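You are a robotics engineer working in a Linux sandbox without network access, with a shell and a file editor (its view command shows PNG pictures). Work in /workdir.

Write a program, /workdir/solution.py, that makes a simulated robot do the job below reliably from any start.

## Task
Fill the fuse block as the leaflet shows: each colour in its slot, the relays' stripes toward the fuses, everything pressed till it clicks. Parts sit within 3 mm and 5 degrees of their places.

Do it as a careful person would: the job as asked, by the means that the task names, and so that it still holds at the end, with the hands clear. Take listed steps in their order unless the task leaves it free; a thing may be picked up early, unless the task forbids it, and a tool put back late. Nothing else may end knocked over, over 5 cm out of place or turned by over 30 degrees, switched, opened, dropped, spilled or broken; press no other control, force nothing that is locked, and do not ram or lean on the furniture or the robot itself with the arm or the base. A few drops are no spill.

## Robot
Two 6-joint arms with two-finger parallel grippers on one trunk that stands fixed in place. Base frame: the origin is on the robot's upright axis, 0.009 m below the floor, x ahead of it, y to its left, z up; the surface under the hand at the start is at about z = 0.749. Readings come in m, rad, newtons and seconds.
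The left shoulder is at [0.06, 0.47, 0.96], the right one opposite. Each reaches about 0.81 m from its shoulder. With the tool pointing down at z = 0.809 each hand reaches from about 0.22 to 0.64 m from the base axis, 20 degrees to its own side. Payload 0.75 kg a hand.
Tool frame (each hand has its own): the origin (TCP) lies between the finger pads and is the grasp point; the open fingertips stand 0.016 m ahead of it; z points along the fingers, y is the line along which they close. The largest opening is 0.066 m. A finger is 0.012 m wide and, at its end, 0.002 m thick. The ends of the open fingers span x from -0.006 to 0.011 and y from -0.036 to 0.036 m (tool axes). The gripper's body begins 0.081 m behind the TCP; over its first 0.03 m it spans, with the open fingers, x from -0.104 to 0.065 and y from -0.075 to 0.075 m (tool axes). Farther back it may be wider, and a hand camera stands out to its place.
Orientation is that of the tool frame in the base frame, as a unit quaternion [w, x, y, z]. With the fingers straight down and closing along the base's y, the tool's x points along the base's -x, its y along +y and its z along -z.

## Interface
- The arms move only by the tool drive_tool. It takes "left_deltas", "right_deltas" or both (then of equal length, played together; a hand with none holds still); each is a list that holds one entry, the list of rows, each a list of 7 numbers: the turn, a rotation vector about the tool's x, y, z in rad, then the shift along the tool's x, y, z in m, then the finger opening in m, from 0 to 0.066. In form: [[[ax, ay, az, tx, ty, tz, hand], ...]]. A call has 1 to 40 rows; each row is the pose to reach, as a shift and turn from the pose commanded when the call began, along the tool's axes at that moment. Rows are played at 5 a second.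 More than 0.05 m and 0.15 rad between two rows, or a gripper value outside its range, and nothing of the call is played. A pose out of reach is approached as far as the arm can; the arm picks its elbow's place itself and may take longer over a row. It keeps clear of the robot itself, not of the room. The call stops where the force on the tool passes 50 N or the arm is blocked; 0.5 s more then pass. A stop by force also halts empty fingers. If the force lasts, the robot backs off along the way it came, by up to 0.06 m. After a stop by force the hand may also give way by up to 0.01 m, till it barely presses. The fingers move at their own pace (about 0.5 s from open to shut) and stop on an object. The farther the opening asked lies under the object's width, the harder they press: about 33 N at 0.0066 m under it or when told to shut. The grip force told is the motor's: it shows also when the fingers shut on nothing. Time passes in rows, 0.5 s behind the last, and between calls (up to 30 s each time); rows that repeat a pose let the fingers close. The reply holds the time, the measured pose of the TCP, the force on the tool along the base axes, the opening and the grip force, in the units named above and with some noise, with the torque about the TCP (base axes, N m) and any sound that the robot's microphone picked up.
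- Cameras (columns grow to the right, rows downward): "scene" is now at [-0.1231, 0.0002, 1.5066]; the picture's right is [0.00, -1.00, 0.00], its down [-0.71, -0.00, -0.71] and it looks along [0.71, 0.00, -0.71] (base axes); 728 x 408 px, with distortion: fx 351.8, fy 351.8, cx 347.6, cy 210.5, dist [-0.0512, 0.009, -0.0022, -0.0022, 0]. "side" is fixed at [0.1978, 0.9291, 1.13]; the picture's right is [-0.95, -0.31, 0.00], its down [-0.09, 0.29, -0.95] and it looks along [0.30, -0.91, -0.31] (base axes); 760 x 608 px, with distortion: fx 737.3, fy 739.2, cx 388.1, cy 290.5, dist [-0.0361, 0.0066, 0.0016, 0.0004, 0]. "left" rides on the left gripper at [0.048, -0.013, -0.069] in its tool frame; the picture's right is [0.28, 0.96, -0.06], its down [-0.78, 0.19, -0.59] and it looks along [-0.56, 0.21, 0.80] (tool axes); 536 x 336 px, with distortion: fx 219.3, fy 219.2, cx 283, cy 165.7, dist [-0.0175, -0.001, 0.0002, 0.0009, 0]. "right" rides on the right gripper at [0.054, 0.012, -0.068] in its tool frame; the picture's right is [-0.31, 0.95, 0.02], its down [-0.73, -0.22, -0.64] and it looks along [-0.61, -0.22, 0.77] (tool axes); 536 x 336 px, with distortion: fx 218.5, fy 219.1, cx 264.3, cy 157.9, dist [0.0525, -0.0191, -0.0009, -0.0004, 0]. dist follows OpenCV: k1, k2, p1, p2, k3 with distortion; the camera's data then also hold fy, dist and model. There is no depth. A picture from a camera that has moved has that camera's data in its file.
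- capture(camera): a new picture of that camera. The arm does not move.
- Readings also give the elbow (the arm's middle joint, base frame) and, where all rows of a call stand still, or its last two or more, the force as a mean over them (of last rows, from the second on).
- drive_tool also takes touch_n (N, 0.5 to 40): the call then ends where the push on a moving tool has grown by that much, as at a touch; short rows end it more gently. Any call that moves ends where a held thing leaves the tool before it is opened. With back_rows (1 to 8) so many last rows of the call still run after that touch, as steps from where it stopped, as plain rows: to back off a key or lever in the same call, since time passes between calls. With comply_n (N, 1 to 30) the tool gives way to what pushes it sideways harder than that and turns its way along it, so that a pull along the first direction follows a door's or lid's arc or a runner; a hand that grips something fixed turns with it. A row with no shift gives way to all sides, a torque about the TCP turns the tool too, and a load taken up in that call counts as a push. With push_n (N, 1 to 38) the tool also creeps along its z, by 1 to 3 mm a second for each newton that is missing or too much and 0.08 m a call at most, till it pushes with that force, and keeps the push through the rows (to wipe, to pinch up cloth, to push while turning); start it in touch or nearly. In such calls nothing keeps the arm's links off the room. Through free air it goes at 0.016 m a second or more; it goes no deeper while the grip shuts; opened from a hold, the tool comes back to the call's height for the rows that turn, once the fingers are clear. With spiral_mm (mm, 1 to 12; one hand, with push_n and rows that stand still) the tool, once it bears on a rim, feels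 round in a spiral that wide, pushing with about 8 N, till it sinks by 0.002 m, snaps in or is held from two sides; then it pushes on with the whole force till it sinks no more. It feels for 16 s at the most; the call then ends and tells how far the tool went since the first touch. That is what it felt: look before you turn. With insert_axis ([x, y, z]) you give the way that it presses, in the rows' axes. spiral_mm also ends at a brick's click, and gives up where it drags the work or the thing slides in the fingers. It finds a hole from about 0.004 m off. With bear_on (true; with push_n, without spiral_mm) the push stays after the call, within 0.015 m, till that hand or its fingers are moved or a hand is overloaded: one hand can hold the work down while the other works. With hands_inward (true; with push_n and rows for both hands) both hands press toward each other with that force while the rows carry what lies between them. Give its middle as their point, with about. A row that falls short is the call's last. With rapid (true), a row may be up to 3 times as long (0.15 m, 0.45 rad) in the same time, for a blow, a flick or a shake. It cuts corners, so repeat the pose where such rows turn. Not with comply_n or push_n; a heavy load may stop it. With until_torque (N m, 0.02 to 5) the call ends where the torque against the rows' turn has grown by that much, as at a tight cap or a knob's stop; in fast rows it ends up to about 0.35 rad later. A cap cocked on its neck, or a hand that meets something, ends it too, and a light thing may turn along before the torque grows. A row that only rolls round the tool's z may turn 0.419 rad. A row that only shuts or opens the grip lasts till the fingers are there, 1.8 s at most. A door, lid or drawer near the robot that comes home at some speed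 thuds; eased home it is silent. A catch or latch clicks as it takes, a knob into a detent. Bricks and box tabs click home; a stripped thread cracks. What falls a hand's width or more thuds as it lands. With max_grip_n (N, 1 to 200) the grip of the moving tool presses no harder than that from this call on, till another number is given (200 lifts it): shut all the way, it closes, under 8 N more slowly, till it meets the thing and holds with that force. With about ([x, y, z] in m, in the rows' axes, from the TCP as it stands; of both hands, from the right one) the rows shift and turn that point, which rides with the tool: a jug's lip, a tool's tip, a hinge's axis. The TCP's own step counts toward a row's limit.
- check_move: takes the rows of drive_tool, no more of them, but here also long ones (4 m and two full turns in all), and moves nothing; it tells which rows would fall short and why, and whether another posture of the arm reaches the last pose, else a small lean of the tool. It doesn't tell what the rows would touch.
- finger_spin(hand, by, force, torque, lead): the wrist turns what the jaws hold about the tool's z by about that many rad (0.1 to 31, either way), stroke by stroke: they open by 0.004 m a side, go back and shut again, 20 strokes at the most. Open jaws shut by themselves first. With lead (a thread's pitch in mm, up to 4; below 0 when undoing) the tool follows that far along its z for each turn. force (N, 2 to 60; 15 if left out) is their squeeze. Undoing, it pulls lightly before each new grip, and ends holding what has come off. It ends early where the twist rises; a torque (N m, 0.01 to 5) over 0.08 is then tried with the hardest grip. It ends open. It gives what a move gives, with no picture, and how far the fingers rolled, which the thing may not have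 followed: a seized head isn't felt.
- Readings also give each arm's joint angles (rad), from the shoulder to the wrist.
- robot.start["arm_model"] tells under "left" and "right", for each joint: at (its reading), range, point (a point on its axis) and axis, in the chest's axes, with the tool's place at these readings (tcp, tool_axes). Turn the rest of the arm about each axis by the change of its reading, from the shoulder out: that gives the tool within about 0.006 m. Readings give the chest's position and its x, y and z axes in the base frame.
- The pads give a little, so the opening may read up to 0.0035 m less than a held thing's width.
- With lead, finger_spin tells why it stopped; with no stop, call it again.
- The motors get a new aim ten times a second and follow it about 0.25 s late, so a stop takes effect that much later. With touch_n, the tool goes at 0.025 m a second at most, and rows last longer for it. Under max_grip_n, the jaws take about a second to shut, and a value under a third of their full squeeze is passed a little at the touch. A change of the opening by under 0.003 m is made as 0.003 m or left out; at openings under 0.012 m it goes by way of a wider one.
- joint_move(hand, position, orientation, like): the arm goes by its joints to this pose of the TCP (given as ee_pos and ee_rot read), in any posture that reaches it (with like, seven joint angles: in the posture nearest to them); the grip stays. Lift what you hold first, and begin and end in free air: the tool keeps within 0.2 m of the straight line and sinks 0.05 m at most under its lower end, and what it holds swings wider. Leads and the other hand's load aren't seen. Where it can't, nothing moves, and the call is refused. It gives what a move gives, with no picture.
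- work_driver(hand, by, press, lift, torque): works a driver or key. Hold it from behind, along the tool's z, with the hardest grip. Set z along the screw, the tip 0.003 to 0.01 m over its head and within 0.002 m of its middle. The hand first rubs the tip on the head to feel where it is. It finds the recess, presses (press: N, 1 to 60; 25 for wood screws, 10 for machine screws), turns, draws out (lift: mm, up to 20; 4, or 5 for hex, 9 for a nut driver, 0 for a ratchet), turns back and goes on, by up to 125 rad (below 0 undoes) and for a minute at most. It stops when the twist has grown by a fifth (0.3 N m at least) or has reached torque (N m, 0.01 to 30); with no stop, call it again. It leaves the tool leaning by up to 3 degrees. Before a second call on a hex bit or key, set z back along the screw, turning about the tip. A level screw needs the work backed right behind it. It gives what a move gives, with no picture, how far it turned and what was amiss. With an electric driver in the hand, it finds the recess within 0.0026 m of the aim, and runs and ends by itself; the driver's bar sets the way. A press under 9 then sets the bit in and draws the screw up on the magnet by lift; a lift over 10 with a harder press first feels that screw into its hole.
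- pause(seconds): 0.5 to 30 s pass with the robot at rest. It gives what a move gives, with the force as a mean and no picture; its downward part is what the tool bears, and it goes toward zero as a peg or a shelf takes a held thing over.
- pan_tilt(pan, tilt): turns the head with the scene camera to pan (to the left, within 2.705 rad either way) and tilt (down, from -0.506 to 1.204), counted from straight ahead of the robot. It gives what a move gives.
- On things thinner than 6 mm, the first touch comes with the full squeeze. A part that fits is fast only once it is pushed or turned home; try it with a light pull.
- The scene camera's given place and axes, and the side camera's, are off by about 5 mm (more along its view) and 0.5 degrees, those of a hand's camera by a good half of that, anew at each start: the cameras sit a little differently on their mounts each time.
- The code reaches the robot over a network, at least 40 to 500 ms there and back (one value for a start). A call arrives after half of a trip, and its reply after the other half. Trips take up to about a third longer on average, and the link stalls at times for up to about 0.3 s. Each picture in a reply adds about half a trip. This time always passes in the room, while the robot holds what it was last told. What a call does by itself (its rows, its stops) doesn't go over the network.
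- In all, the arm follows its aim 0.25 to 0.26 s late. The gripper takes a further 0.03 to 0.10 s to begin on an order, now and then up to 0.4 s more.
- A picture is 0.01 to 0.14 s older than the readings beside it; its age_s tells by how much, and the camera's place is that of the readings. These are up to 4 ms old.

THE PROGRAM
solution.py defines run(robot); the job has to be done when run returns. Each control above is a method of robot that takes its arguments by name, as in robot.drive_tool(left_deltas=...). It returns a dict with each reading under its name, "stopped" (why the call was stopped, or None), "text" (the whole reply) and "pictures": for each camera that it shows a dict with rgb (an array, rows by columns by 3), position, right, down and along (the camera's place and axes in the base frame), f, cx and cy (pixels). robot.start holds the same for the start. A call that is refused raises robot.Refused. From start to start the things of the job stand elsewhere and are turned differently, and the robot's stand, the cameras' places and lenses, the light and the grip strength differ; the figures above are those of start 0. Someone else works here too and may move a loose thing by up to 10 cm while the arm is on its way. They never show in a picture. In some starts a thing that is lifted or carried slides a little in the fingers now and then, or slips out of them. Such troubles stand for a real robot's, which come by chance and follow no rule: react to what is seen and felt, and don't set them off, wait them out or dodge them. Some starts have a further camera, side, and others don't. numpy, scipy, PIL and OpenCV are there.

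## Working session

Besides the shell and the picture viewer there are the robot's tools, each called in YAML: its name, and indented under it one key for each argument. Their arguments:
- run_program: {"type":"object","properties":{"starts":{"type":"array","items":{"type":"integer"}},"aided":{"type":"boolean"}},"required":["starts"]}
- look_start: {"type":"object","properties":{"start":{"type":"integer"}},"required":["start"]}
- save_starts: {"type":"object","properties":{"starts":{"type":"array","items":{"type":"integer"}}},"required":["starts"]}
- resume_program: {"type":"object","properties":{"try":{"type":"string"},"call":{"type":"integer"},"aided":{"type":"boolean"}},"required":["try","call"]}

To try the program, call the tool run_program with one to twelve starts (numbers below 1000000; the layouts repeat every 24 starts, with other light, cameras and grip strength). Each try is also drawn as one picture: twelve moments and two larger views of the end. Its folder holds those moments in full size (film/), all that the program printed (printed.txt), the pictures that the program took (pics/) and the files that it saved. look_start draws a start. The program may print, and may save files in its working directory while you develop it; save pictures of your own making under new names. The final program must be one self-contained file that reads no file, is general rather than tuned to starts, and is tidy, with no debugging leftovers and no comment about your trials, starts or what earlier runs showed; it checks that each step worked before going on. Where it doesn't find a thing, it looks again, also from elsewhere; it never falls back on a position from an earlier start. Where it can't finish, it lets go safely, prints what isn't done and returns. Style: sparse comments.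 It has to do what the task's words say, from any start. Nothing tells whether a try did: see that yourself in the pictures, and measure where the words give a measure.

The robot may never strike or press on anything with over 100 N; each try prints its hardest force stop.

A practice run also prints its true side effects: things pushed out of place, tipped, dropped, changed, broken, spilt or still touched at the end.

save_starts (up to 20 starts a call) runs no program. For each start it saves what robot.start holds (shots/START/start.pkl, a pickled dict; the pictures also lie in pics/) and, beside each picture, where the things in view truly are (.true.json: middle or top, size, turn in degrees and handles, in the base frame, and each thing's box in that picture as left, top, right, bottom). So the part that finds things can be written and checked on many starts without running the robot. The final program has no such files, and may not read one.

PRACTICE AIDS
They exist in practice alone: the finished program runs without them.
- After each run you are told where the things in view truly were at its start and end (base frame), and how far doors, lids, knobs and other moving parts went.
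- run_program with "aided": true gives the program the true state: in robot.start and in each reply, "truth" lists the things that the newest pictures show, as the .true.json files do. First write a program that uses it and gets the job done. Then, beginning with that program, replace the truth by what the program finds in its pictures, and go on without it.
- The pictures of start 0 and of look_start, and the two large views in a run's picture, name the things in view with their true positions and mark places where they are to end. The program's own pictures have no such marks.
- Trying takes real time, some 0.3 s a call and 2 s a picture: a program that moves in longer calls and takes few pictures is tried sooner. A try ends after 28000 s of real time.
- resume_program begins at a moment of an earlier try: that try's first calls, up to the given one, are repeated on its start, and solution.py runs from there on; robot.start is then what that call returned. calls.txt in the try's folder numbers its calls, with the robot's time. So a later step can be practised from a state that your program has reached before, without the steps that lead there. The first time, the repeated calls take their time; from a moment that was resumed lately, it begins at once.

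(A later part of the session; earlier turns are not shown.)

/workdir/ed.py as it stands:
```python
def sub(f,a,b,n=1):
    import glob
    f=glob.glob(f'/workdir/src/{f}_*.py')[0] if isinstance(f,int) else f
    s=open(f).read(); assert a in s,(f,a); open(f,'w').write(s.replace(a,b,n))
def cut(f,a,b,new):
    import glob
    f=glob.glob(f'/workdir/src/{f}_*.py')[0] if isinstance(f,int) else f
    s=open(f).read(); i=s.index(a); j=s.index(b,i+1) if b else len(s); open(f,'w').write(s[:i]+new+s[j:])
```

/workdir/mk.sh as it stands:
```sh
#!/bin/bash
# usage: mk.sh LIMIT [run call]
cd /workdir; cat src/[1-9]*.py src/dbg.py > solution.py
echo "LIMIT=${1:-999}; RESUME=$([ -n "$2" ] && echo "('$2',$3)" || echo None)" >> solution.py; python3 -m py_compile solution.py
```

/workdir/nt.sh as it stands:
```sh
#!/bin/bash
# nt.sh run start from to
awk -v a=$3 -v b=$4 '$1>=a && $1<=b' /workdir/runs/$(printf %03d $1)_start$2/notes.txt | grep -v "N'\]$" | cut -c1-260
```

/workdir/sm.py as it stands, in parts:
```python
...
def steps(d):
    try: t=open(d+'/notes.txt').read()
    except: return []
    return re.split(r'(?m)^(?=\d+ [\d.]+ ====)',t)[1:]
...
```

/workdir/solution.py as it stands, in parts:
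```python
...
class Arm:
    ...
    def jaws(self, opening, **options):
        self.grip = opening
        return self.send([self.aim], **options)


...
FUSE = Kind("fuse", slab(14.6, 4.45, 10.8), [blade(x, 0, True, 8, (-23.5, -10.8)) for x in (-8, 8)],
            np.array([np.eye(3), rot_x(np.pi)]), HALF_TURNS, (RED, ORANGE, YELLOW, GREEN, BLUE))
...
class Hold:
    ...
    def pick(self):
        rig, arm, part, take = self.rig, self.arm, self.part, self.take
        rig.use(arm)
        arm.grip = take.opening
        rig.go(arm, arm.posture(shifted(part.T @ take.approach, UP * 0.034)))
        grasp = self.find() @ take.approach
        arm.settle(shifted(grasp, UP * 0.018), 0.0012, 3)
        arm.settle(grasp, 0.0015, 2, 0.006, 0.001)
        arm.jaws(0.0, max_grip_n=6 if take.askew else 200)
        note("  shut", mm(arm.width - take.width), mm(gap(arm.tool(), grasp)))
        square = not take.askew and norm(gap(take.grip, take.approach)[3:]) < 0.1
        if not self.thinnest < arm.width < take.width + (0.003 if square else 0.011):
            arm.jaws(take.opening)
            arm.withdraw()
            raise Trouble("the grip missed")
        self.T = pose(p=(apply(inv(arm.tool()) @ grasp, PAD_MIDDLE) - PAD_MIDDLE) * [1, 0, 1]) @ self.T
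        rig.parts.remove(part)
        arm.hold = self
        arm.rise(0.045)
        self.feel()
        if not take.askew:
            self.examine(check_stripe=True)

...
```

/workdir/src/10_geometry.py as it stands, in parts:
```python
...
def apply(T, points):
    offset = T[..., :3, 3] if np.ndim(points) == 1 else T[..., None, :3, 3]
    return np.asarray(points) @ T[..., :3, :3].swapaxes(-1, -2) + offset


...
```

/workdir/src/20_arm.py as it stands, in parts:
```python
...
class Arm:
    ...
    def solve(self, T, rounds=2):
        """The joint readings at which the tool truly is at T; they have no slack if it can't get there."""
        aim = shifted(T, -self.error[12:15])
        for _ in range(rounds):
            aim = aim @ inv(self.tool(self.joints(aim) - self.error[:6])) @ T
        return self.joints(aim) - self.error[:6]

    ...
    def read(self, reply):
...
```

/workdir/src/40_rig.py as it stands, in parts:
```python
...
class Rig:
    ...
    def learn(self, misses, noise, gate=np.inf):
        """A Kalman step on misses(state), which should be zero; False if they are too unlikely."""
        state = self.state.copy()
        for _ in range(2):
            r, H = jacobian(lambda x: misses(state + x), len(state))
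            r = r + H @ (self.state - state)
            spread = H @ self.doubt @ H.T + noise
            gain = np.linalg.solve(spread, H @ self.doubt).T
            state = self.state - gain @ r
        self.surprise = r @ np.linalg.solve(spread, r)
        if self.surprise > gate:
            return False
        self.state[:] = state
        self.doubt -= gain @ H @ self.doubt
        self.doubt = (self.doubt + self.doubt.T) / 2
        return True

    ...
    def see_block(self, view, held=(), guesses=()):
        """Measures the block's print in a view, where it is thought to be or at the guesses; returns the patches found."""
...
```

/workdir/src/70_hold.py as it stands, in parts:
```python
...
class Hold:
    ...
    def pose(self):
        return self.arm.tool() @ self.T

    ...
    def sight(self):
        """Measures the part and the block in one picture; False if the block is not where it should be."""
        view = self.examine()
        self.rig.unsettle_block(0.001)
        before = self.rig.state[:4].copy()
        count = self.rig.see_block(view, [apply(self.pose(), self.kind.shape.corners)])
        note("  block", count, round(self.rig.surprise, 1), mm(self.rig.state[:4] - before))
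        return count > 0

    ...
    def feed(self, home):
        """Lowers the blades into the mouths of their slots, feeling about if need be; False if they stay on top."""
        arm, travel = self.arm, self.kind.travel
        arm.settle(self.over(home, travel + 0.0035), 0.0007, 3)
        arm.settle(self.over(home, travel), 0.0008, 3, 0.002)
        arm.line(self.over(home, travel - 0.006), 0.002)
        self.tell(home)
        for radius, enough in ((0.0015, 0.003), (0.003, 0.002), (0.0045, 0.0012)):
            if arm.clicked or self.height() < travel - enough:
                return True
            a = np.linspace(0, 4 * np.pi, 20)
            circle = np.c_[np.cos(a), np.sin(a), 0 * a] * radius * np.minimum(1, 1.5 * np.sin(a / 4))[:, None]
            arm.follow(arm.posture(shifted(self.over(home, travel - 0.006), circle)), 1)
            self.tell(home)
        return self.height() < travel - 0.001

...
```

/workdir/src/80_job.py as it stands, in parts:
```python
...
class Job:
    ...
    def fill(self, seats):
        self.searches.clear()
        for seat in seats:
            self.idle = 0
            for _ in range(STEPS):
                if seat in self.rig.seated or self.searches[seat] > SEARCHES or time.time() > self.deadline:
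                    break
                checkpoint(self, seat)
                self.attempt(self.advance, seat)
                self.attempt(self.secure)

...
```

View /workdir/v/a.png

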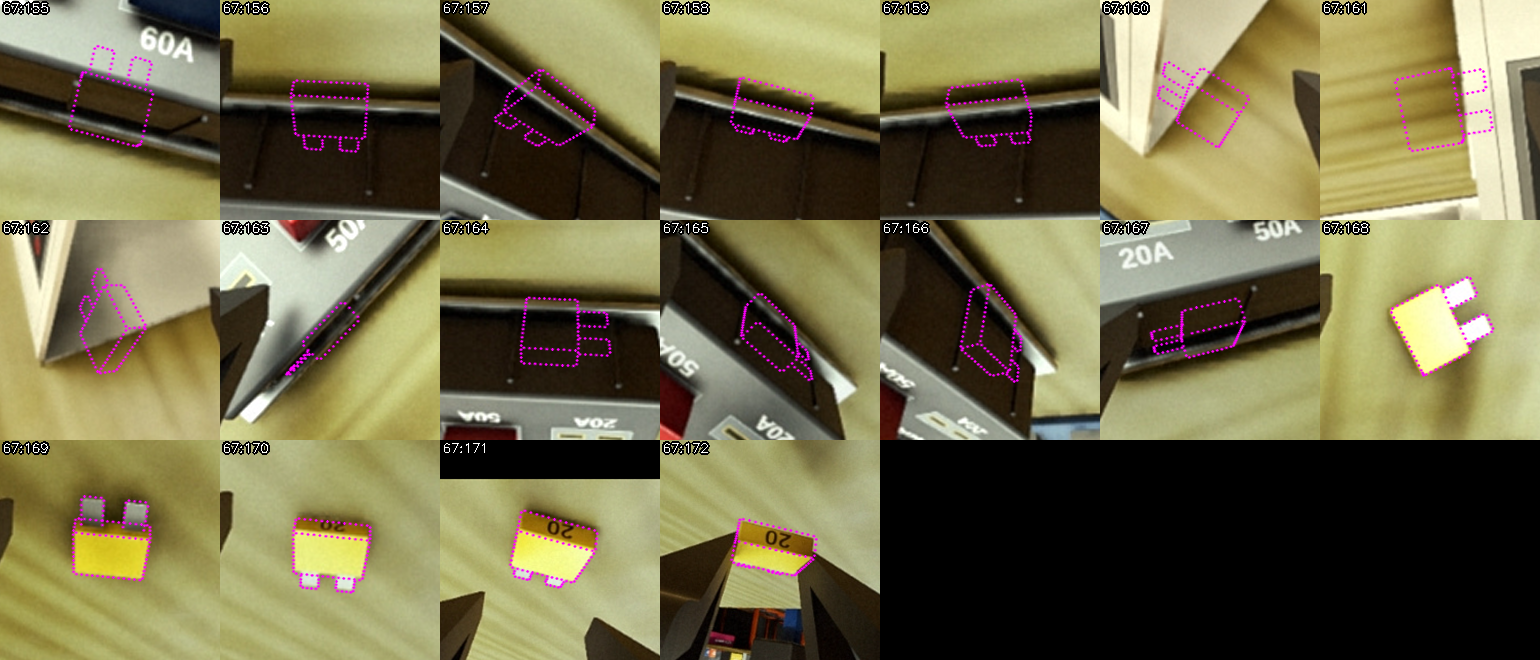

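```bash
cd /workdir && cat > t65.py <<'E'
import glob,re,collections
from sm import steps
C=collections.Counter(); ex=collections.defaultdict(list)
for d in sorted(glob.glob('runs/0*')):
    if int(d[5:8])<20: continue
    for b in steps(d):
        L=b.strip().split('\n'); h=L[0].split(); kind=h[5]; tamp=False; last=None; take=''
        for l in L[1:]:
            w=l.split()[2:]
            if not w: continue
            if w[0]=='take': take='/'.join(w[3:5])+('y' if w[-2]=='8.9' else '')
            if w[0]=='TAMP': tamp=True
            if w[0]=='height': last=None
            if w[0]=='press':
                f=int(w[1]); z=float(w[2]); ok=w[-1]=='True'
                r='click' if ok else 'slid' if (not tamp and z<-4.5 and (last is None or last>=-4.5)) else 'no'
                C[kind+('y' if take.endswith('y') and not tamp else ''),tamp,f,r]+=1
                if r=='slid': ex[kind,f].append((d[5:],h[0],take,last,z))
                last=z
for k in sorted({k[:3] for k in C}): print(k,{r:C[k+(r,)] for r in('click','no','slid')})
for k,v in ex.items(): print(k,v)
E
python3 t65.py
```

```text
('can', False, 12) {'click': 7, 'no': 38, 'slid': 0}
('can', False, 20) {'click': 15, 'no': 21, 'slid': 0}
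('can', False, 27) {'click': 4, 'no': 16, 'slid': 0}
('can', False, 33) {'click': 7, 'no': 4, 'slid': 1}
('can', False, 38) {'click': 1, 'no': 4, 'slid': 0}
('can', False, 43) {'click': 0, 'no': 4, 'slid': 0}
('can', True, 20) {'click': 1, 'no': 0, 'slid': 0}
('cap', False, 12) {'click': 1, 'no': 31, 'slid': 0}
('cap', False, 20) {'click': 17, 'no': 14, 'slid': 0}
('cap', False, 27) {'click': 9, 'no': 5, 'slid': 0}
('cap', False, 33) {'click': 3, 'no': 2, 'slid': 0}
('cap', False, 38) {'click': 0, 'no': 2, 'slid': 0}
('cap', True, 20) {'click': 0, 'no': 1, 'slid': 0}
('cap', True, 27) {'click': 0, 'no': 1, 'slid': 0}
('cap', True, 33) {'click': 1, 'no': 0, 'slid': 0}
('fuse', False, 12) {'click': 0, 'no': 286, 'slid': 1}
('fuse', False, 20) {'click': 72, 'no': 212, 'slid': 3}
('fuse', False, 27) {'click': 131, 'no': 83, 'slid': 0}
('fuse', False, 33) {'click': 55, 'no': 19, 'slid': 1}
('fuse', False, 38) {'click': 3, 'no': 13, 'slid': 4}
('fuse', False, 43) {'click': 0, 'no': 8, 'slid': 0}
('fuse', True, 20) {'click': 8, 'no': 4, 'slid': 0}
('fuse', True, 27) {'click': 0, 'no': 3, 'slid': 0}
('fuse', True, 33) {'click': 0, 'no': 3, 'slid': 0}
('fuse', True, 38) {'click': 0, 'no': 2, 'slid': 0}
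('fusey', False, 12) {'click': 0, 'no': 108, 'slid': 0}
('fusey', False, 20) {'click': 22, 'no': 86, 'slid': 0}
('fusey', False, 27) {'click': 48, 'no': 38, 'slid': 0}
('fusey', False, 33) {'click': 27, 'no': 9, 'slid': 0}
('fusey', False, 38) {'click': 3, 'no': 5, 'slid': 0}
('relay', False, 12) {'click': 2, 'no': 188, 'slid': 2}
('relay', False, 20) {'click': 30, 'no': 160, 'slid': 0}
('relay', False, 27) {'click': 50, 'no': 105, 'slid': 0}
('relay', False, 33) {'click': 68, 'no': 34, 'slid': 0}
('relay', False, 38) {'click': 2, 'no': 22, 'slid': 2}
('relay', False, 43) {'click': 0, 'no': 5, 'slid': 0}
('relay', True, 20) {'click': 5, 'no': 20, 'slid': 0}
('relay', True, 27) {'click': 4, 'no': 16, 'slid': 0}
('relay', True, 33) {'click': 2, 'no': 13, 'slid': 0}
('relay', True, 38) {'click': 5, 'no': 8, 'slid': 0}
('relay', True, 43) {'click': 0, 'no': 8, 'slid': 0}
('relay', 12) [('020_start3', '246', '28/28', None, -5.7), ('020_start3', '246', '28/28', None, -5.7)]
('fuse', 38) [('020_start4', '488', '53/54', -0.5, -6.9), ('020_start5', '1054', '52/38', -1.3, -7.3), ('020_start5', '1121', '52/38', 6.8, -6.3), ('020_start5', '1196', '52/38', 6.0, -8.0)]
('fuse', 20) [('020_start5', '1054', '52/38', -0.4, -7.3), ('020_start5', '1121', '52/38', -3.5, -6.5), ('020_start5', '1196', '52/38', -3.1, -7.7)]
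('fuse', 33) [('020_start5', '1271', '52/38', 6.4, -5.5)]
('can', 33) [('020_start7', '76', '51/47', 6.7, -12.5)]
('fuse', 12) [('025_start16', '478', '38/38', None, -5.2)]
('relay', 38) [('037_start56', '204', '36/54', 2.4, -10.4), ('037_start56', '268', '54/54', 3.9, -9.4)]
```

```bash
cd /workdir && python3 - <<'E'
from ed import *
sub(70,"arm.jaws(0.0, max_grip_n=6 if take.askew else 200)","arm.jaws(0.0, max_grip_n=6 if take.askew else 200 if take.firm or self.kind is not FUSE else 11)")
E
./mk.sh 3 037_start49 666; tail -1 solution.py
```

```text
LIMIT=3; RESUME=('037_start49',666)
```

resume_program:
  try: "runs/037_start49"
  call: 666

```text
start 49: the program ran to its end; ended at 1341 s after 91 calls; force stops 0; side effects: none; picture: runs/038_start49/film.png
truly, at the start (base frame, m): fuse block middle [0.467, 0.027, 0.767], turned -108.0 degrees; cube relay middle [0.511, -0.395, 0.747], turned -164.0 degrees; cube relay middle [0.511, -0.243, 0.761], turned -80.0 degrees; cube relay middle [0.51, -0.188, 0.761], turned -92.0 degrees; cube relay middle [0.564, -0.387, 0.747], turned 154.0 degrees; cube relay middle [0.625, -0.215, 0.751], turned 26.0 degrees; flasher can middle [0.389, -0.256, 0.748], turned -34.0 degrees; blade fuse middle [0.585, 0.481, 0.737], turned -50.0 degrees; blade fuse middle [0.407, 0.294, 0.737], turned 160.0 degrees; blade fuse middle [0.676, 0.413, 0.737], turned -153.0 degrees; blade fuse middle [0.485, 0.403, 0.737], turned -22.0 degrees; blade fuse middle [0.59, 0.417, 0.737], turned 100.0 degrees; blade fuse middle [0.73, 0.351, 0.737], turned -156.0 degrees; blade fuse middle [0.533, 0.336, 0.76], turned -157.0 degrees; blade fuse middle [0.556, 0.293, 0.76], turned -91.0 degrees; blade fuse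 middle [0.512, 0.461, 0.737], turned 58.0 degrees
truly, at the end (base frame, m): fuse block middle [0.467, 0.027, 0.767], turned -108.0 degrees; cube relay middle [0.499, -0.007, 0.791], turned -109.0 degrees; cube relay middle [0.485, -0.05, 0.791], turned -108.0 degrees; cube relay middle [0.512, 0.036, 0.791], turned -108.0 degrees; cube relay middle [0.54, 0.121, 0.791], turned -108.0 degrees; cube relay middle [0.526, 0.079, 0.791], turned -108.0 degrees; flasher can middle [0.471, -0.093, 0.794], turned -108.0 degrees; blade fuse middle [0.421, 0.019, 0.788], turned 72.0 degrees; blade fuse middle [0.483, 0.093, 0.788], turned 72.0 degrees; blade fuse middle [0.407, -0.025, 0.788], turned 72.0 degrees; blade fuse middle [0.485, 0.403, 0.737], turned -22.0 degrees; blade fuse middle [0.59, 0.417, 0.737], turned 100.0 degrees; blade fuse middle [0.427, -0.078, 0.788], turned 72.0 degrees; blade fuse middle [0.455, 0.008, 0.788], turned 72.0 degrees; blade fuse middle [0.441, -0.035, 0.788], turned -108.0 degrees; blade fuse middle [0.435, 0.061, 0.788], turned 72.0 degrees
cut short
steps 4
```

```bash
cd /workdir; ./nt.sh 38 49 666 720 | grep -vE "withdraw|press"; ./nt.sh 37 49 666 686
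```

```text
666 1185.1 ==== seat 16 fuse orange cpu 3 wall 1161 rss 130
666 1185.1  plan 9.8 0 orange-fuse(0.73,0.37,t90,w0.80)
674 1199.3  inspect left 4 orange-fuse(0.73,0.37,t90,w0.80) -> orange-fuse(0.73,0.37,t90,w0.91) [-0.3 -0.1 -0.3] 0.31 37 f0 f1 f2 f3
674 1199.3  take 10.1 tilt 47 90 lean 0  [ 5.   4.  -6.4] 34.3 47.3
676 1204.4   hover 0.87 [0.5 0.7 0.5] f4
677 1205.9     settle [ 1.1  0.2 -0.2]
678 1207.7     settle [ 0.3  0.2 -2.5]
679 1208.7     settle [ 0.2  0.  -1.4]
680 1210.5   shut -1.1 [  3.7   1.6   0.9 -15.   18.3   5.6]
682 1212.5   held 0.71 [-1.3 -0.2 -0.5] [-0.   0.1  0.1] f5
684 1220.1     settle [-0.9  0.7  0.3]
685 1221.7   down [ 1.6 -2.4  3.3]
686 1222.7   release 12.0 [10.8 10.8 10.8 10.8 10.8 10.8 10.8 10.8 10.8]
688 1225.5 ==== seat 16 fuse orange cpu 8 wall 1200 rss 173
688 1225.5  plan 1.9 0 orange-fuse(0.27,0.00,t90,w0.91)
695 1240.3  inspect right 3 orange-fuse(0.27,0.00,t90,w0.91) -> orange-fuse(0.27,-0.00,t90,w0.91) [ 1.3 -2.8  0.5] 0.36 31 f6 f7 f8
695 1240.3  take 1.7 tilt 30 60 lean 0  [-0. -3. -1.] 29.2 42.2
697 1243.0   hover 0.84 [ 0.2  0.5 -0.5] f9
698 1244.4     settle [ 0.2 -0.4  1.6]
699 1246.2     settle [-0.4 -1.  -2.3]
700 1247.2     settle [-0.2 -0.9 -1.6]
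701 1248.7   shut -1.2 [ 1.6 -0.4  1.8 -1.2  9.1 -0.6]
703 1250.7   held 0.87 [-0.2 -0.1 -0. ] [-0.  0.  0.] f10
705 1254.5   held 0.89 [ 0.1 -0.3  0.1] [-0.  0.  0.] f11
705 1254.5   block 7 1.7 [0.2 0.  0.  4.7]
707 1257.2   held 0.91 [-0.1  0.1  0.1] [-0.   0.1 -0. ] f12
707 1257.2   block 7 1.8 [-0.1 -0.1  0.  -2.9]
708 1258.7     settle [-0.6  0.8  1.1]
709 1259.7     settle [-0.5  0.7  0.4]
710 1260.7     settle [-0.9 -0.6 -1.4]
711 1262.2     settle [-1.1  0.9  0. ]
712 1263.3     settle [1.2 1.  1.8]
713 1264.5     settle [-0.3 -0.1 -0.1]
714 1266.1   height -2.9 [-0.8  0. ] False
715 1270.8   height -3.1 [-0.9  0. ] False
718 1273.7    # drive_tool ['heard: snap']
720 1275.5   release 12.0 [2. 2. 2. 2. 2. 2. 2. 2. 2.]
666 1185.0 tray 6423.0 [0.86 0.68] [ 6.3  1.  -0.2]
666 1185.0 tray 6390.24951171875 [0.69 0.82] [ 6.3  0.2 -0.2]
666 1185.0 stock red-fuse(0.59,0.42,t90,w0.90) orange-fuse(0.73,0.37,t90,w0.80)
666 1185.0 ==== seat 16 fuse orange cpu 275 wall 1607 rss 745
666 1185.0  plan 9.8 0 orange-fuse(0.73,0.37,t90,w0.80)
674 1205.7  inspect left 4 orange-fuse(0.73,0.37,t90,w0.80) -> orange-fuse(0.73,0.37,t90,w0.90) [-0.4 -0.1 -0.3] 0.32 37 f123 f124 f125 f126
674 1205.7  take 10.1 tilt 47 90 lean 0  [ 5.   4.  -6.4] 34.3 47.3
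676 1210.8   hover 0.87 [0.4 0.9 0.5] f127
677 1212.2     settle [0.9 0.1 0.2]
678 1214.0     settle [ 0.1  0.  -2. ]
679 1215.0     settle [-1.5  0.8 -2.8]
680 1216.0   shut -1.5 [ 3.4  1.3  1.5 -6.6 10.5  8.8]
682 1218.0   held 0.77 [-0.5 -0.1 -0.1] [ 0.   0.  -0.1] f128
683 1223.5    # drive_tool ['heard: thud, thud', 'stopped in row 21 (left hand): the held thing left the tool; the commanded pose is now the measured one']
684 1224.3 TROUBLE the part slipped out 
684 1224.3 ==== seat 16 fuse orange cpu 279 wall 1641 rss 745
684 1224.3  plan 7.9 0 orange-fuse(0.35,0.05,t93,w0.90)
```

```bash
cd /workdir && cat src/10_geometry.py src/15_shapes.py src/30_block.py
```

```text
"""Fills the fuse block as its leaflet shows."""
import collections
import contextlib
import copy
import functools
import itertools
import re
import time

import cv2
import numpy as np
from numpy.linalg import inv
from PIL import Image, ImageDraw, ImageFont
from scipy import ndimage
from scipy.optimize import least_squares, linear_sum_assignment
from scipy.spatial import ConvexHull
from scipy.spatial.transform import Rotation

UP = np.array([0., 0., 1.])
DEG = np.pi / 180
MM = 0.001
AREA = np.array([[0.18, -0.66], [0.84, 0.66]])


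# ---------------------------------------------------------------- geometry

def spin(axis, angle):
    i, j = (axis + 1) % 3, (axis + 2) % 3
    R = np.zeros(np.shape(angle) + (3, 3))
    R[..., axis, axis] = 1
    R[..., i, i] = R[..., j, j] = np.cos(angle)
    R[..., j, i], R[..., i, j] = np.sin(angle), -np.sin(angle)
    return R


rot_x, rot_y, rot_z = (functools.partial(spin, axis) for axis in range(3))


def rot(vector):
    return cv2.Rodrigues(np.array(vector, float))[0]


def turn_of(R):
    return Rotation.from_matrix(R).as_rotvec()


def pose(R=np.eye(3), p=(0, 0, 0)):
    T = np.zeros(np.broadcast_shapes(np.shape(R)[:-2], np.shape(p)[:-1]) + (4, 4))
    T[..., :3, :3], T[..., :3, 3], T[..., 3, 3] = R, p, 1
    return T


def nudge(x):
    return pose(rot(x[3:6]), x[:3])


def gap(A, B):
    """The nudge that takes pose A to pose B."""
    D = inv(A) @ B
    return np.r_[D[:3, 3], turn_of(D[:3, :3])]


def shifted(T, by):
    return pose(T[..., :3, :3], T[..., :3, 3] + by)


def apply(T, points):
    offset = T[..., :3, 3] if np.ndim(points) == 1 else T[..., None, :3, 3]
    return np.asarray(points) @ T[..., :3, :3].swapaxes(-1, -2) + offset


def norm(v):
    return np.linalg.norm(v, axis=-1)


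def unit(v):
    return v / (norm(v)[..., None] + 1e-12)


def wrap(a):
    return (a + np.pi) % (2 * np.pi) - np.pi


def heading(v):
    return np.arctan2(v[..., 1], v[..., 0])


def ramp(x, low, high):
    return np.clip((x - low) / (high - low), 0, 1)


def grid(*axes):
    return np.stack(np.meshgrid(*axes, indexing="ij"), -1).reshape(-1, len(axes))


def box(centre, half):
    return grid((-1, 1), (-1, 1), (-1, 1)) * half + centre


def jacobian(f, n, step=1e-5):
    f0 = f(np.zeros(n))
    return f0, np.stack([(f(e) - f0) / step for e in np.eye(n) * step], -1)


class View:
    """A picture with its camera's lens and pose."""
    _rays = {}

    def __init__(self, picture):
        self.rgb = np.ascontiguousarray(picture["rgb"])
        self.size = self.rgb.shape[:2]
        self.f = np.array([picture["f"], picture.get("fy", picture["f"])])
        self.c = np.array([picture["cx"], picture["cy"]]) - 0.5
        self.dist = np.array(picture.get("dist", np.zeros(5)), float)
        u, _, v = np.linalg.svd(np.array([picture["right"], picture["down"], picture["along"]]).T)
        self.given = pose(u @ v, picture["position"])
        self.T = self.given
        self.hidden = np.zeros(self.size, np.uint8)
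        self.grey, self.paints = np.full(3, 128.), None

    def project(self, points, T=None):
        T = self.T if T is None else T
        c = (np.asarray(points) - T[:3, 3]) @ T[:3, :3]
        z = np.maximum(c[..., 2], 2e-3)
        x, y = c[..., 0] / z, c[..., 1] / z
        k1, k2, p1, p2 = self.dist[:4]
        r = np.minimum(x * x + y * y, 3.5)
        xs, ys = np.clip(x, -2, 2), np.clip(y, -2, 2)
        g = 1 + k1 * r + k2 * r * r
        return np.stack([x * g + 2 * p1 * xs * ys + p2 * (r + 2 * xs * xs),
                         y * g + p1 * (r + 2 * ys * ys) + 2 * p2 * xs * ys], -1) * self.f + self.c

    def ray(self, pixels):
        """Directions in the camera's axes."""
        n = (np.asarray(pixels, float) - self.c) / self.f
        n = cv2.undistortPointsIter(n.reshape(-1, 1, 2), np.eye(3), self.dist, None, None,
                                    (3, 20, 1e-8)).reshape(n.shape)
        return np.concatenate([n, np.ones(n.shape[:-1] + (1,))], -1)

    def fine_rays(self):
        key = (*self.f, *self.c)
        if key not in self._rays:
            v, u = (np.mgrid[:2 * self.size[0], :2 * self.size[1]] - 0.5) / 2
            self._rays[key] = self.ray(np.stack([u, v], -1)).astype(np.float32)
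        return self._rays[key]

    def at_height(self, pixels, z):
        d = self.ray(pixels) @ self.T[:3, :3].T
        return self.T[:3, 3] + d * ((z - self.T[2, 3]) / d[..., 2:])

    def cover(self, mask, points, T=None, value=1):
        """Paints the outline of a convex body."""
        T = self.T if T is None else T
        if ((points - T[:3, 3]) @ T[:3, 2]).max() > 0.005:
            hull = cv2.convexHull(np.clip(self.project(points, T), -3e4, 3e4).astype(np.float32))
            cv2.fillConvexPoly(mask, np.round(hull * 8).astype(np.int32), value, shift=3)

    def shows(self, pixels):
        return sample(self.hidden, pixels, 1, cv2.INTER_NEAREST) == 0

    def depth(self, points):
        return (points - self.T[:3, 3]) @ self.T[:3, 2]

    def placed(self, T):
        view = copy.copy(self)
        view.T = T
        return view

    def around(self, point, half=0.05):
        """The part of the picture round a point."""
        reach = 1.3 * half * self.f[0] / max(self.depth(point), 0.04)
        (u0, v0), (u1, v1) = np.clip(np.clip(self.project(point), 0, self.size[::-1]) + [[-reach], [reach]], 0, None).astype(int)
        view = copy.copy(self)
        view.rgb, view.hidden, view.paints = (image[v0:v1, u0:u1].copy() for image in (self.rgb, self.hidden, self.paints))
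        view.size, view.c = view.rgb.shape[:2], self.c - [u0, v0]
        for name in ("hsv", "lab", "edges"):
            vars(view).pop(name, None)
        return view

    def hsv(self):
        """Hue (degrees), saturation and brightness, all against the block's grey."""
        balanced = cv2.GaussianBlur(self.rgb.astype(np.float32), (0, 0), 0.7) / self.grey
        return cv2.cvtColor(np.minimum(balanced, 255 / self.grey.max()).astype(np.float32), cv2.COLOR_RGB2HSV)

    def lab(self):
        soft = cv2.GaussianBlur(self.rgb.astype(np.float32) / 255, (0, 0), 0.6)
        return cv2.cvtColor(soft, cv2.COLOR_RGB2Lab)

    def edges(self):
        """How near each pixel is to an edge, for each of eight directions."""
        gx, gy = (cv2.Sobel(self.lab, cv2.CV_32F, *d, scale=1 / 8) for d in ((1, 0), (0, 1)))
        angles = np.arange(8, dtype=np.float32) * np.pi / 8
        slopes = [norm(gx * np.cos(a) + gy * np.sin(a)) for a in angles]
        maps = []
        for i, (a, s) in enumerate(zip(angles, slopes)):
            near = [cv2.warpAffine(s, np.float32([[1, 0, k * np.cos(a)], [0, 1, k * np.sin(a)]]), self.size[::-1])
                    for k in (-1, 1, -3, 3)]
            crest = (s >= near[0]) & (s >= near[1]) & (s > 2 * slopes[i - 4]) & (self.hidden == 0)
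            strength = ramp(s - np.minimum(near[2], near[3]), 0.7, 3) * crest
            maps.append(np.minimum(1, 3.8 * cv2.GaussianBlur(strength, (0, 0), 1.5)))
        return (np.where(self.hidden, 0.3, maps) * 255).astype(np.uint8)


def sample(image, pixels, outside=None, mode=cv2.INTER_LINEAR):
    pixels = np.asarray(pixels, np.float32)
    flat = pixels.reshape(-1, 2)
    n = len(flat)
    rows = np.pad(flat, ((0, -n % 256), (0, 0))).reshape(-1, 256, 2)
    border = cv2.BORDER_REPLICATE if outside is None else cv2.BORDER_CONSTANT
    out = cv2.remap(image, rows, None, mode, borderMode=border, borderValue=outside or 0)
    return out.reshape((-1,) + image.shape[2:])[:n].reshape(pixels.shape[:-1] + image.shape[2:])


# ---------------------------------------------------------------- fitting shapes to pictures

class Shape:
    """Convex solids, as points along their edges; the first solid may hide the others."""

    def __init__(self, solids, spacing):
        self.solids = solids
        self.corners = np.concatenate(solids)
        self.planes = np.unique(ConvexHull(solids[0]).equations.round(6), axis=0)
        rows = []
        for k, corners in enumerate(solids):
            hull = ConvexHull(corners)
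            for f, g in ((f, g) for f, others in enumerate(hull.neighbors) for g in others if f < g):
                normals = hull.equations[[f, g], :3]
                if normals[0] @ normals[1] < 0.9999:
                    a, b = corners[np.intersect1d(hull.simplices[f], hull.simplices[g])]
                    n = round(norm(b - a) / spacing)
                    rows += [(a + (b - a) * (i + 0.5) / n, unit(b - a), normals, k) for i in range(n)]
        self.points, self.along, self.normals, self.solid = (np.array(column) for column in zip(*rows))
        self.sharp = (self.normals[:, 0] * self.normals[:, 1]).sum(1) < 0.8

    def weights(self, eye):
        """How well each edge point shows from these places in the shape's frame."""
        sight = unit(eye[..., None, :] - self.points)
        facing = np.einsum("...ni,nji->...nj", sight, self.normals)
        least = facing.min(-1)
        weight = np.where(least <= 0, facing.max(-1) > 0, 0.4 * self.sharp * ramp(least, 0.15, 0.4) * (self.solid == 0))
        rest = self.solid > 0
        speed = sight[..., rest, :] @ self.planes[:, :3].T + 1e-12
        time = -(self.points[rest] @ self.planes[:, :3].T + self.planes[:, 3] - 0.0003) / speed
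        enter, leave = np.where(speed < 0, time, 0).max(-1, initial=0), np.where(speed > 0, time, 9).min(-1, initial=9)
        weight[..., rest] *= enter > leave
        return weight

    def boxes(self, T):
        return [(T @ pose(p=(s.max(0) + s.min(0)) / 2), np.ptp(s, axis=0) / 2) for s in self.solids]


def slab(x, y, z):
    """A box from its limits in millimetres; a single number stands for limits to both sides."""
    return grid(*((-a, a) if np.isscalar(a) else a for a in (x, y, z))) * MM


def drum(radius, z, sides=24):
    a, z = grid(np.arange(sides) * 2 * np.pi / sides, z).T
    return np.c_[radius * np.cos(a), radius * np.sin(a), z] * MM


def in_sight(points, eye, boxes):
    clear = np.ones(np.broadcast_shapes(np.shape(points), np.shape(eye))[:-1], bool)
    for T, half in boxes:
        a = (points - T[:3, 3]) @ T[:3, :3]
        d = (eye - points) @ T[:3, :3] + 1e-12
        near, far = (-np.sign(d) * half - a) / d, (np.sign(d) * half - a) / d
        clear &= np.maximum(near.max(-1), 0.002 / norm(d)) > np.minimum(far.min(-1), 1)
    return clear


def outline(shape, view, T):
    """The edge points' pixels, normals and weights in a picture."""
    pixels = view.project(apply(T, shape.points))
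    along = view.project(apply(T, shape.points + shape.along * MM)) - pixels
    length = norm(along) * view.depth(T[..., None, :3, 3]) / view.f[0] / MM
    return pixels, unit(along[..., ::-1] * [1, -1]), shape.weights(apply(inv(T), view.T[:3, 3])) * np.clip(length, 0, 1)


def rate(shape, views, poses, shifts=np.zeros((1, 3))):
    """How much of the outline lies near edges, for each pose and each small shift of it."""
    total = 0
    for view in views:
        pixels, normals, weight = outline(shape, view, poses)
        keep = np.arange(len(poses))[:, None], np.argsort(-weight, 1)[:, :max(1, (weight > 0.2).sum(1).max())]
        pixels, normals, weight = pixels[keep].astype(np.float32), normals[keep], weight[keep].astype(np.float32)
        centre = poses[:, None, :3, 3]
        moves = (view.project(centre + shifts) - view.project(centre) + 0.5).astype(np.float32)
        h, w = view.size
        u, v = (np.clip(pixels[:, None, :, i] + moves[:, :, None, i], 0, n - 1).astype(np.int32) for i, n in enumerate((w, h)))
        layer = np.round(heading(normals) * 8 / np.pi).astype(np.int32) % 8
        near = view.edges.ravel()[(layer[:, None] * h + v) * w + u]
        total = total + (near @ weight[..., None])[..., 0] / (weight.sum(1, keepdims=True) + 1)
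    return total / 255 / len(views)


def find_edges(view, pixels, normals, reach):
    """How far along its normal each point's edge lies, and how clear it is."""
    steps = np.arange(-reach - 3, reach + 3.1, 0.5)
    across = pixels[:, None] + normals[:, None] * steps[:, None]
    aside = normals[:, None, ::-1] * [1, -1]
    colour = sample(view.lab, np.array([across - aside, across, across + aside])).mean(0)
    slope = norm(colour[:, 2:] - colour[:, :-2])
    left, s, right = slope[:, 4:-6], slope[:, 5:-5], slope[:, 6:-4]
    height = (s - np.minimum(slope[:, :-10], slope[:, 10:])) * (s >= left) * (s >= right)
    steps = steps[6:-6]
    best = np.arange(len(pixels)), (np.sqrt(np.clip(height, 0, 12)) * np.exp(-0.7 * (steps / reach) ** 2)).argmax(1)
    between = (right - left)[best] / np.maximum((2 * s - left - right)[best], 1e-3) / 4
    return steps[best[1]] + np.clip(between, -0.25, 0.25), ramp(height[best], 0.6, 2.5)


def refine(shape, views, T, spread, boxes=(), reaches=(4, 3, 2, 2), play=0.0007):
    """Pulls a pose onto the edges in the pictures; returns it with the share of its outline that was found.

    Each picture may slip by the play, and blur may make the shape seem a little larger or smaller.
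    """
    prior, swell, slips = T, 0, np.zeros((len(views), 2))
    scales = np.array([v.f[0] / max(v.depth(T[:3, 3]), 0.02) for v in views])
    stiffness = np.r_[spread, MM / np.ptp(shape.corners), np.repeat(play * scales, 2)] ** -2.0
    clear = [in_sight(apply(T, shape.points), v.T[:3, 3], boxes) for v in views]
    for reach in reaches:
        A = np.diag(stiffness)
        b = stiffness * np.r_[prior[:3, 3] - T[:3, 3], turn_of(prior[:3, :3] @ T[:3, :3].T), -swell, -slips.ravel()]
        found, total = 0, 3
        for k, view in enumerate(views):
            pixels, normals, weight = outline(shape, view, T @ pose(np.eye(3) * (1 + swell)))
            use = (weight > 0.1) & clear[k] & view.shows(pixels)
            if not use.any():
                continue
            normals, weight, points = normals[use], weight[use], apply(T, shape.points[use])
            miss, strength = find_edges(view, pixels[use] + slips[k], normals, reach)
            c, lever = (points - view.T[:3, 3]) @ view.T[:3, :3], points - T[:3, 3]
            pull = np.c_[normals, -(normals * c[:, :2]).sum(1) / c[:, 2]] @ view.T[:3, :3].T * view.f[0] / c[:, 2:]
            J = np.zeros((len(points), len(b)))
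            J[:, :7], J[:, 7 + 2 * k:9 + 2 * k] = np.c_[pull, np.cross(lever, pull), (lever * pull).sum(1)], normals
            trust = weight * strength / (1 + (miss / (0.35 * reach)) ** 2) / 0.5 ** 2
            A, b = A + J.T * trust @ J, b + J.T @ (trust * miss)
            found, total = found + weight * strength @ np.exp(-0.5 * miss ** 2), total + weight.sum()
        x = np.linalg.solve(A, b)
        T, swell, slips = pose(rot(x[3:6]) @ T[:3, :3], T[:3, 3] + x[:3]), swell + x[6], slips + x[7:].reshape(-1, 2)
    return T, found / total


def find_pattern(image, pattern, turns):
    """Where and at which turn a pattern correlates best with an image: score, pixel, turn."""
    n = int(norm(np.array(pattern.shape))) | 1
    image = cv2.copyMakeBorder(image, *[n // 2] * 4, cv2.BORDER_CONSTANT)
    centre = (np.array(pattern.shape[::-1]) - 1) / 2
    results = []
    for turn in turns:
        R = rot_z(turn)[:2, :2]
        turned = cv2.warpAffine(pattern, np.c_[R, n // 2 - R @ centre], (n, n))
        _, score, _, pixel = cv2.minMaxLoc(cv2.matchTemplate(image, turned, cv2.TM_CCORR))
        results.append((score, pixel, turn))
    return max(results)


def ground_points(z, step):
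    xs, ys = (np.arange(a, b, step) for a, b in AREA.T)
    return grid([z], ys, xs)[:, ::-1].reshape(len(ys), len(xs), 3)


def ground_plan(view, image, z, step):
    """An image of a view, redrawn on a level over the work area, and where that is seen."""
    points = ground_points(z, step)
    pixels = view.project(points)
    return sample(image, pixels), view.shows(pixels) & (view.depth(points) > 0.02)


# ---------------------------------------------------------------- the block

BLOCK_HEIGHT, STUD_HEIGHT = 0.0505, 0.017
BLOCK = Shape([slab(140.5, 67, (-50.5, 0)), slab(150, 75, (-50.5, -46.5))], 0.01)
SEATS = np.array([((c - 2.5) * 0.045, y, 0) for y in (0.0411, -0.0052, -0.0411) for c in range(6)])
SEATS[-1, 1] = -0.0431
LABELS = "FAN HORN PUMP START LAMPS FLASH 60A 30A 40A 20A 50A 30A 20A 50A 20A 60A 40A".split()
BARE_TOP = grid((-90, -45, 0, 45, 90), (-60, -50, -40, -25, -5, 10, 40, 60), [0]) * MM
PRINT_STEP = 0.00025
PRINT_CORNER = np.array([-0.15, -0.075])


def draw_print():
    """The print on the block's top, and its patches (x, y, half width, half height)."""
    X, Y = np.meshgrid(*(np.arange(c, -c, PRINT_STEP) for c in PRINT_CORNER))
    shade, patches = np.full(X.shape, 0.4, np.float32), []
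    font = ImageFont.load_default(60)

    def paint(x, y, w, h, grey):
        a = np.clip((w / 2 - abs(X - x)) / PRINT_STEP + 0.5, 0, 1) * np.clip((h / 2 - abs(Y - y)) / PRINT_STEP + 0.5, 0, 1)
        shade[:] += a * (grey - shade)

    for i, ((x, y, _), label) in enumerate(zip(SEATS, LABELS)):
        w, h = (0.0313, 0.0313) if i < 6 else (0.0323, 0.0123)
        paint(x, y, w, h, 0.7)
        paint(x, y, w - 0.0012, h - 0.0012, 0.56)
        if i < 5:
            slots = [(0, 8.7, 7.2, 2.2), (-8.3, 1, 2.2, 7.2), (8.3, 1, 2.2, 7.2), (0, -7.9, 2.2, 7.2)]
        elif i == 5:
            slots = [(-5.9, 0, 2.2, 7.2), (5.9, 0, 2.2, 7.2)]
        else:
            slots = [(-7.9, 0, 9.4, 2.2), (7.9, 0, 9.4, 2.2)]
        for a, b, sw, sh in np.array(slots) / 1000:
            paint(x + a, y + b, sw + 0.002, sh + 0.002, 0.62)
            paint(x + a, y + b, sw, sh, 0.25)
        patches.append((x, y, w / 2 + 0.003, h / 2 + 0.0015))

        width = (0.0176, 0.0256, 0.026, 0.0292, 0.029, 0.0284, 0.0156)[min(i, 6)]
        centre = np.array([x - 0.0004 * (i > 5), y - h / 2 - 0.0055])
        canvas = Image.new("L", (300, 90))
        ImageDraw.Draw(canvas).text((10, 5), label, 255, font, stroke_width=2)
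        size = round(width / PRINT_STEP), round(0.0062 / PRINT_STEP)
        word = cv2.resize(np.array(canvas.crop(canvas.getbbox())), size, interpolation=cv2.INTER_AREA)[::-1]
        u, v = np.round((centre - PRINT_CORNER) / PRINT_STEP - (np.array(size) - 1) / 2).astype(int)
        shade[v:v + size[1], u:u + size[0]] += 0.42 / 255 * word
        patches.append((centre[0], centre[1] - 0.0003, width / 2 + 0.003, 0.0048))
    return shade, np.array(patches)


PRINT, PATCHES = draw_print()


def peak(score):
    """The highest point of a score map, between its cells, or None at its rim."""
    v, u = np.unravel_index(score.argmax(), score.shape)
    if not (0 < v < score.shape[0] - 1 and 0 < u < score.shape[1] - 1):
        return None
    n = score[v - 1:v + 2, u - 1:u + 2].astype(float)
    twist = (n[2, 2] + n[0, 0] - n[0, 2] - n[2, 0]) / 4
    curve = -np.array([[n[1, 0] + n[1, 2] - 2 * n[1, 1], twist], [twist, n[0, 1] + n[2, 1] - 2 * n[1, 1]]])
    if np.linalg.eigvalsh(curve)[0] < 1e-3:
        return None
    return np.array([u, v]) + np.clip(np.linalg.solve(curve, [n[1, 2] - n[1, 0], n[2, 1] - n[0, 1]]) / 2, -1, 1)


def match_print(view, T, bodies, reach):
    """Finds the print's patches near where a camera at T (block frame) would see them: points, pixels, doubts."""
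    d = view.fine_rays() @ T[:3, :3].T.astype(np.float32)
    where = (T[:2, 3] - PRINT_CORNER - T[2, 3] * d[..., :2] / np.minimum(d[..., 2:], -1e-3)) / PRINT_STEP
    soft = cv2.GaussianBlur(PRINT, (0, 0), max(0.5, T[2, 3] / view.f[0] / PRINT_STEP / 4))
    drawn = cv2.remap(soft, where.astype(np.float32), None, cv2.INTER_LINEAR, borderMode=cv2.BORDER_REPLICATE)
    drawn = cv2.GaussianBlur(cv2.resize(drawn, view.size[::-1], interpolation=cv2.INTER_AREA), (0, 0), 0.8)
    grey = cv2.GaussianBlur(view.rgb.astype(np.float32).mean(2), (0, 0), 0.5)
    grey = cv2.copyMakeBorder(grey, *[reach] * 4, cv2.BORDER_REPLICATE)
    hidden = view.hidden.copy()
    for body in bodies:
        view.cover(hidden, body, T)
    hidden[[0, -1]] = hidden[:, [0, -1]] = 1
    clear = 1 - cv2.dilate(hidden, np.ones((5, 5), np.uint8))
    found = []
    for x, y, a, b in PATCHES:
        corners = np.array([[x - a, y - b, 0], [x + a, y - b, 0], [x + a, y + b, 0], [x - a, y + b, 0]])
        if ((corners - T[:3, 3]) @ T[:3, 2]).min() < 0.01:
            continue
        mask = np.zeros(view.size, np.uint8)
        view.cover(mask, corners, T)
        mask &= clear
        if cv2.countNonZero(mask) < max(40, 0.55 * cv2.contourArea(view.project(corners, T).astype(np.float32))):
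            continue
        u, v, w, h = cv2.boundingRect(mask)
        score = cv2.matchTemplate(grey[v:v + h + 2 * reach, u:u + w + 2 * reach], drawn[v:v + h, u:u + w],
                                  cv2.TM_CCOEFF_NORMED, mask=mask[v:v + h, u:u + w].astype(np.float32))
        score = np.nan_to_num(score, posinf=0, neginf=0)
        score[score > 1.001] = 0
        best = peak(score)
        if best is not None and score.max() > 0.6:
            found.append((x, y, 0, *(view.project([x, y, 0], T) + best - reach), np.interp(score.max(), [0.6, 0.8], [0.6, 0.25])))
    return np.split(np.array(found).reshape(-1, 6), [3, 5], 1)


def track_block(view, guess, bodies, reaches):
    """The camera's pose in the block's frame, how sure it is, and the number of patches that agree."""
    T = guess
    for reach in reaches:
        points, pixels, doubts = match_print(view, T, bodies, reach)
        flow = pixels - view.project(points, T)
        alike = norm(flow[:, None] - flow) < 8
        if alike.sum(1).max(initial=0) < 3:
            return None, None, 0
        weights = alike[(alike @ doubts ** -1).argmax(), :, None] / doubts

        def misses(x):
            return np.r_[((view.project(points, T @ nudge(x)) - pixels) * weights).ravel(),
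                         gap(guess, T @ nudge(x)) / ([0.03] * 3 + [0.1] * 3)]

        fit = least_squares(misses, np.zeros(6), loss="cauchy", f_scale=reach / 2, x_scale=[0.001] * 3 + [0.01] * 3)
        T = T @ nudge(fit.x)
    good = norm(view.project(points, T) - pixels) < 0.7
    if good.sum() < 3:
        return None, None, 0
    J = jacobian(lambda x: (view.project(points, T @ nudge(x)) * weights)[good].ravel(), 6)[1]
    return T, np.linalg.inv(J.T @ J + np.eye(6)), good.sum()
```

```bash
cd /workdir && cat > final.py <<'E'
"""Builds the clean solution from src/."""
import ast,glob,re,sys
s=''.join(open(f).read() for f in sorted(glob.glob('src/[1-9]*.py')))
def rep(a,b):
    global s
    assert s.count(a)==1,(a,s.count(a)); s=s.replace(a,b)
def dev(n):
    if isinstance(n,ast.FunctionDef): return n.name in('tell','box','at_height')
    if isinstance(n,ast.If): return not n.orelse and all(map(dev,n.body))
    if not isinstance(n,ast.Expr): return False
    v=n.value.values[-1] if isinstance(n.value,ast.BoolOp) else n.value
    return isinstance(v,ast.Call) and ast.unparse(v.func) in('note','checkpoint','self.tell')
L=s.split('\n'); drop=set()
for n in ast.walk(ast.parse(s)):
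    if dev(n):
        drop|=set(range(n.lineno-1,n.end_lineno))
        if isinstance(n,ast.FunctionDef):
            i=n.end_lineno
            while not L[i].strip(): drop.add(i); i+=1
s='\n'.join(l for i,l in enumerate(L) if i not in drop and not l.endswith('# dev'))
rep('''        before = self.rig.state[:4].copy()
        count = self.rig.see_block(view, [apply(self.pose(), self.kind.shape.corners)])
        return count > 0''','''        return self.rig.see_block(view, [apply(self.pose(), self.kind.shape.corners)]) > 0''')
rep('''        self.surprise = r @ np.linalg.solve(spread, r)
        if self.surprise > gate:''','''        if r @ np.linalg.solve(spread, r) > gate:''')
out=sys.argv[1] if len(sys.argv)>1 else 'clean.py'
open(out,'w').write(s)
t=ast.parse(s); words=re.findall(r'\w+',s)
import collections,builtins,symtable
C=collections.Counter(words)
names={n.name for n in ast.walk(t) if isinstance(n,(ast.FunctionDef,ast.ClassDef))}|{n.id for n in ast.walk(t) if isinstance(n,ast.Name)}|{n.attr for n in ast.walk(t) if isinstance(n,ast.Attribute) and isinstance(n.ctx,ast.Store)}|{(a.asname or a.name) for n in ast.walk(t) if isinstance(n,(ast.Import,ast.ImportFrom)) for a in n.names}
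print('once:',[n for n in names if C[n]==1 and not hasattr(builtins,n)])
print('attrs never read:',{n.attr for n in ast.walk(t) if isinstance(n,ast.Attribute) and isinstance(n.ctx,ast.Store)}-{n.attr for n in ast.walk(t) if isinstance(n,ast.Attribute) and isinstance(n.ctx,ast.Load)})
top=symtable.symtable(s,'x','exec'); G={x.get_name() for x in top.get_symbols() if x.is_assigned() or x.is_imported() or x.is_namespace()}
def walk(tb):
    for x in tb.get_symbols():
        if x.is_global() and x.get_name() not in G and not hasattr(builtins,x.get_name()): print('UNDEFINED',tb.get_name(),x.get_name())
    for c in tb.get_children(): walk(c)
walk(top)
for f in ast.walk(t):
    if isinstance(f,ast.FunctionDef):
        st={n.id for n in ast.walk(f) if isinstance(n,ast.Name) and isinstance(n.ctx,ast.Store)}|{a.arg for a in f.args.args}
        un=st-{n.id for n in ast.walk(f) if isinstance(n,ast.Name) and isinstance(n.ctx,ast.Load)}-{'_','self'}
        if un: print('unused',f.name,un)
print(len(s.split('\n')),'lines; longest',max(map(len,s.split('\n'))))
E
python3 final.py; ./mk.sh 80; mkdir -p old/v38; cp src/* old/v38/ 2>/dev/null
```

```text
once: ['COLOURS', 'run']
attrs never read: set()
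unused find_trays {'turn'}
unused tamp {'cost'}
unused fit_leaflet {'share'}
2174 lines; longest 142
```

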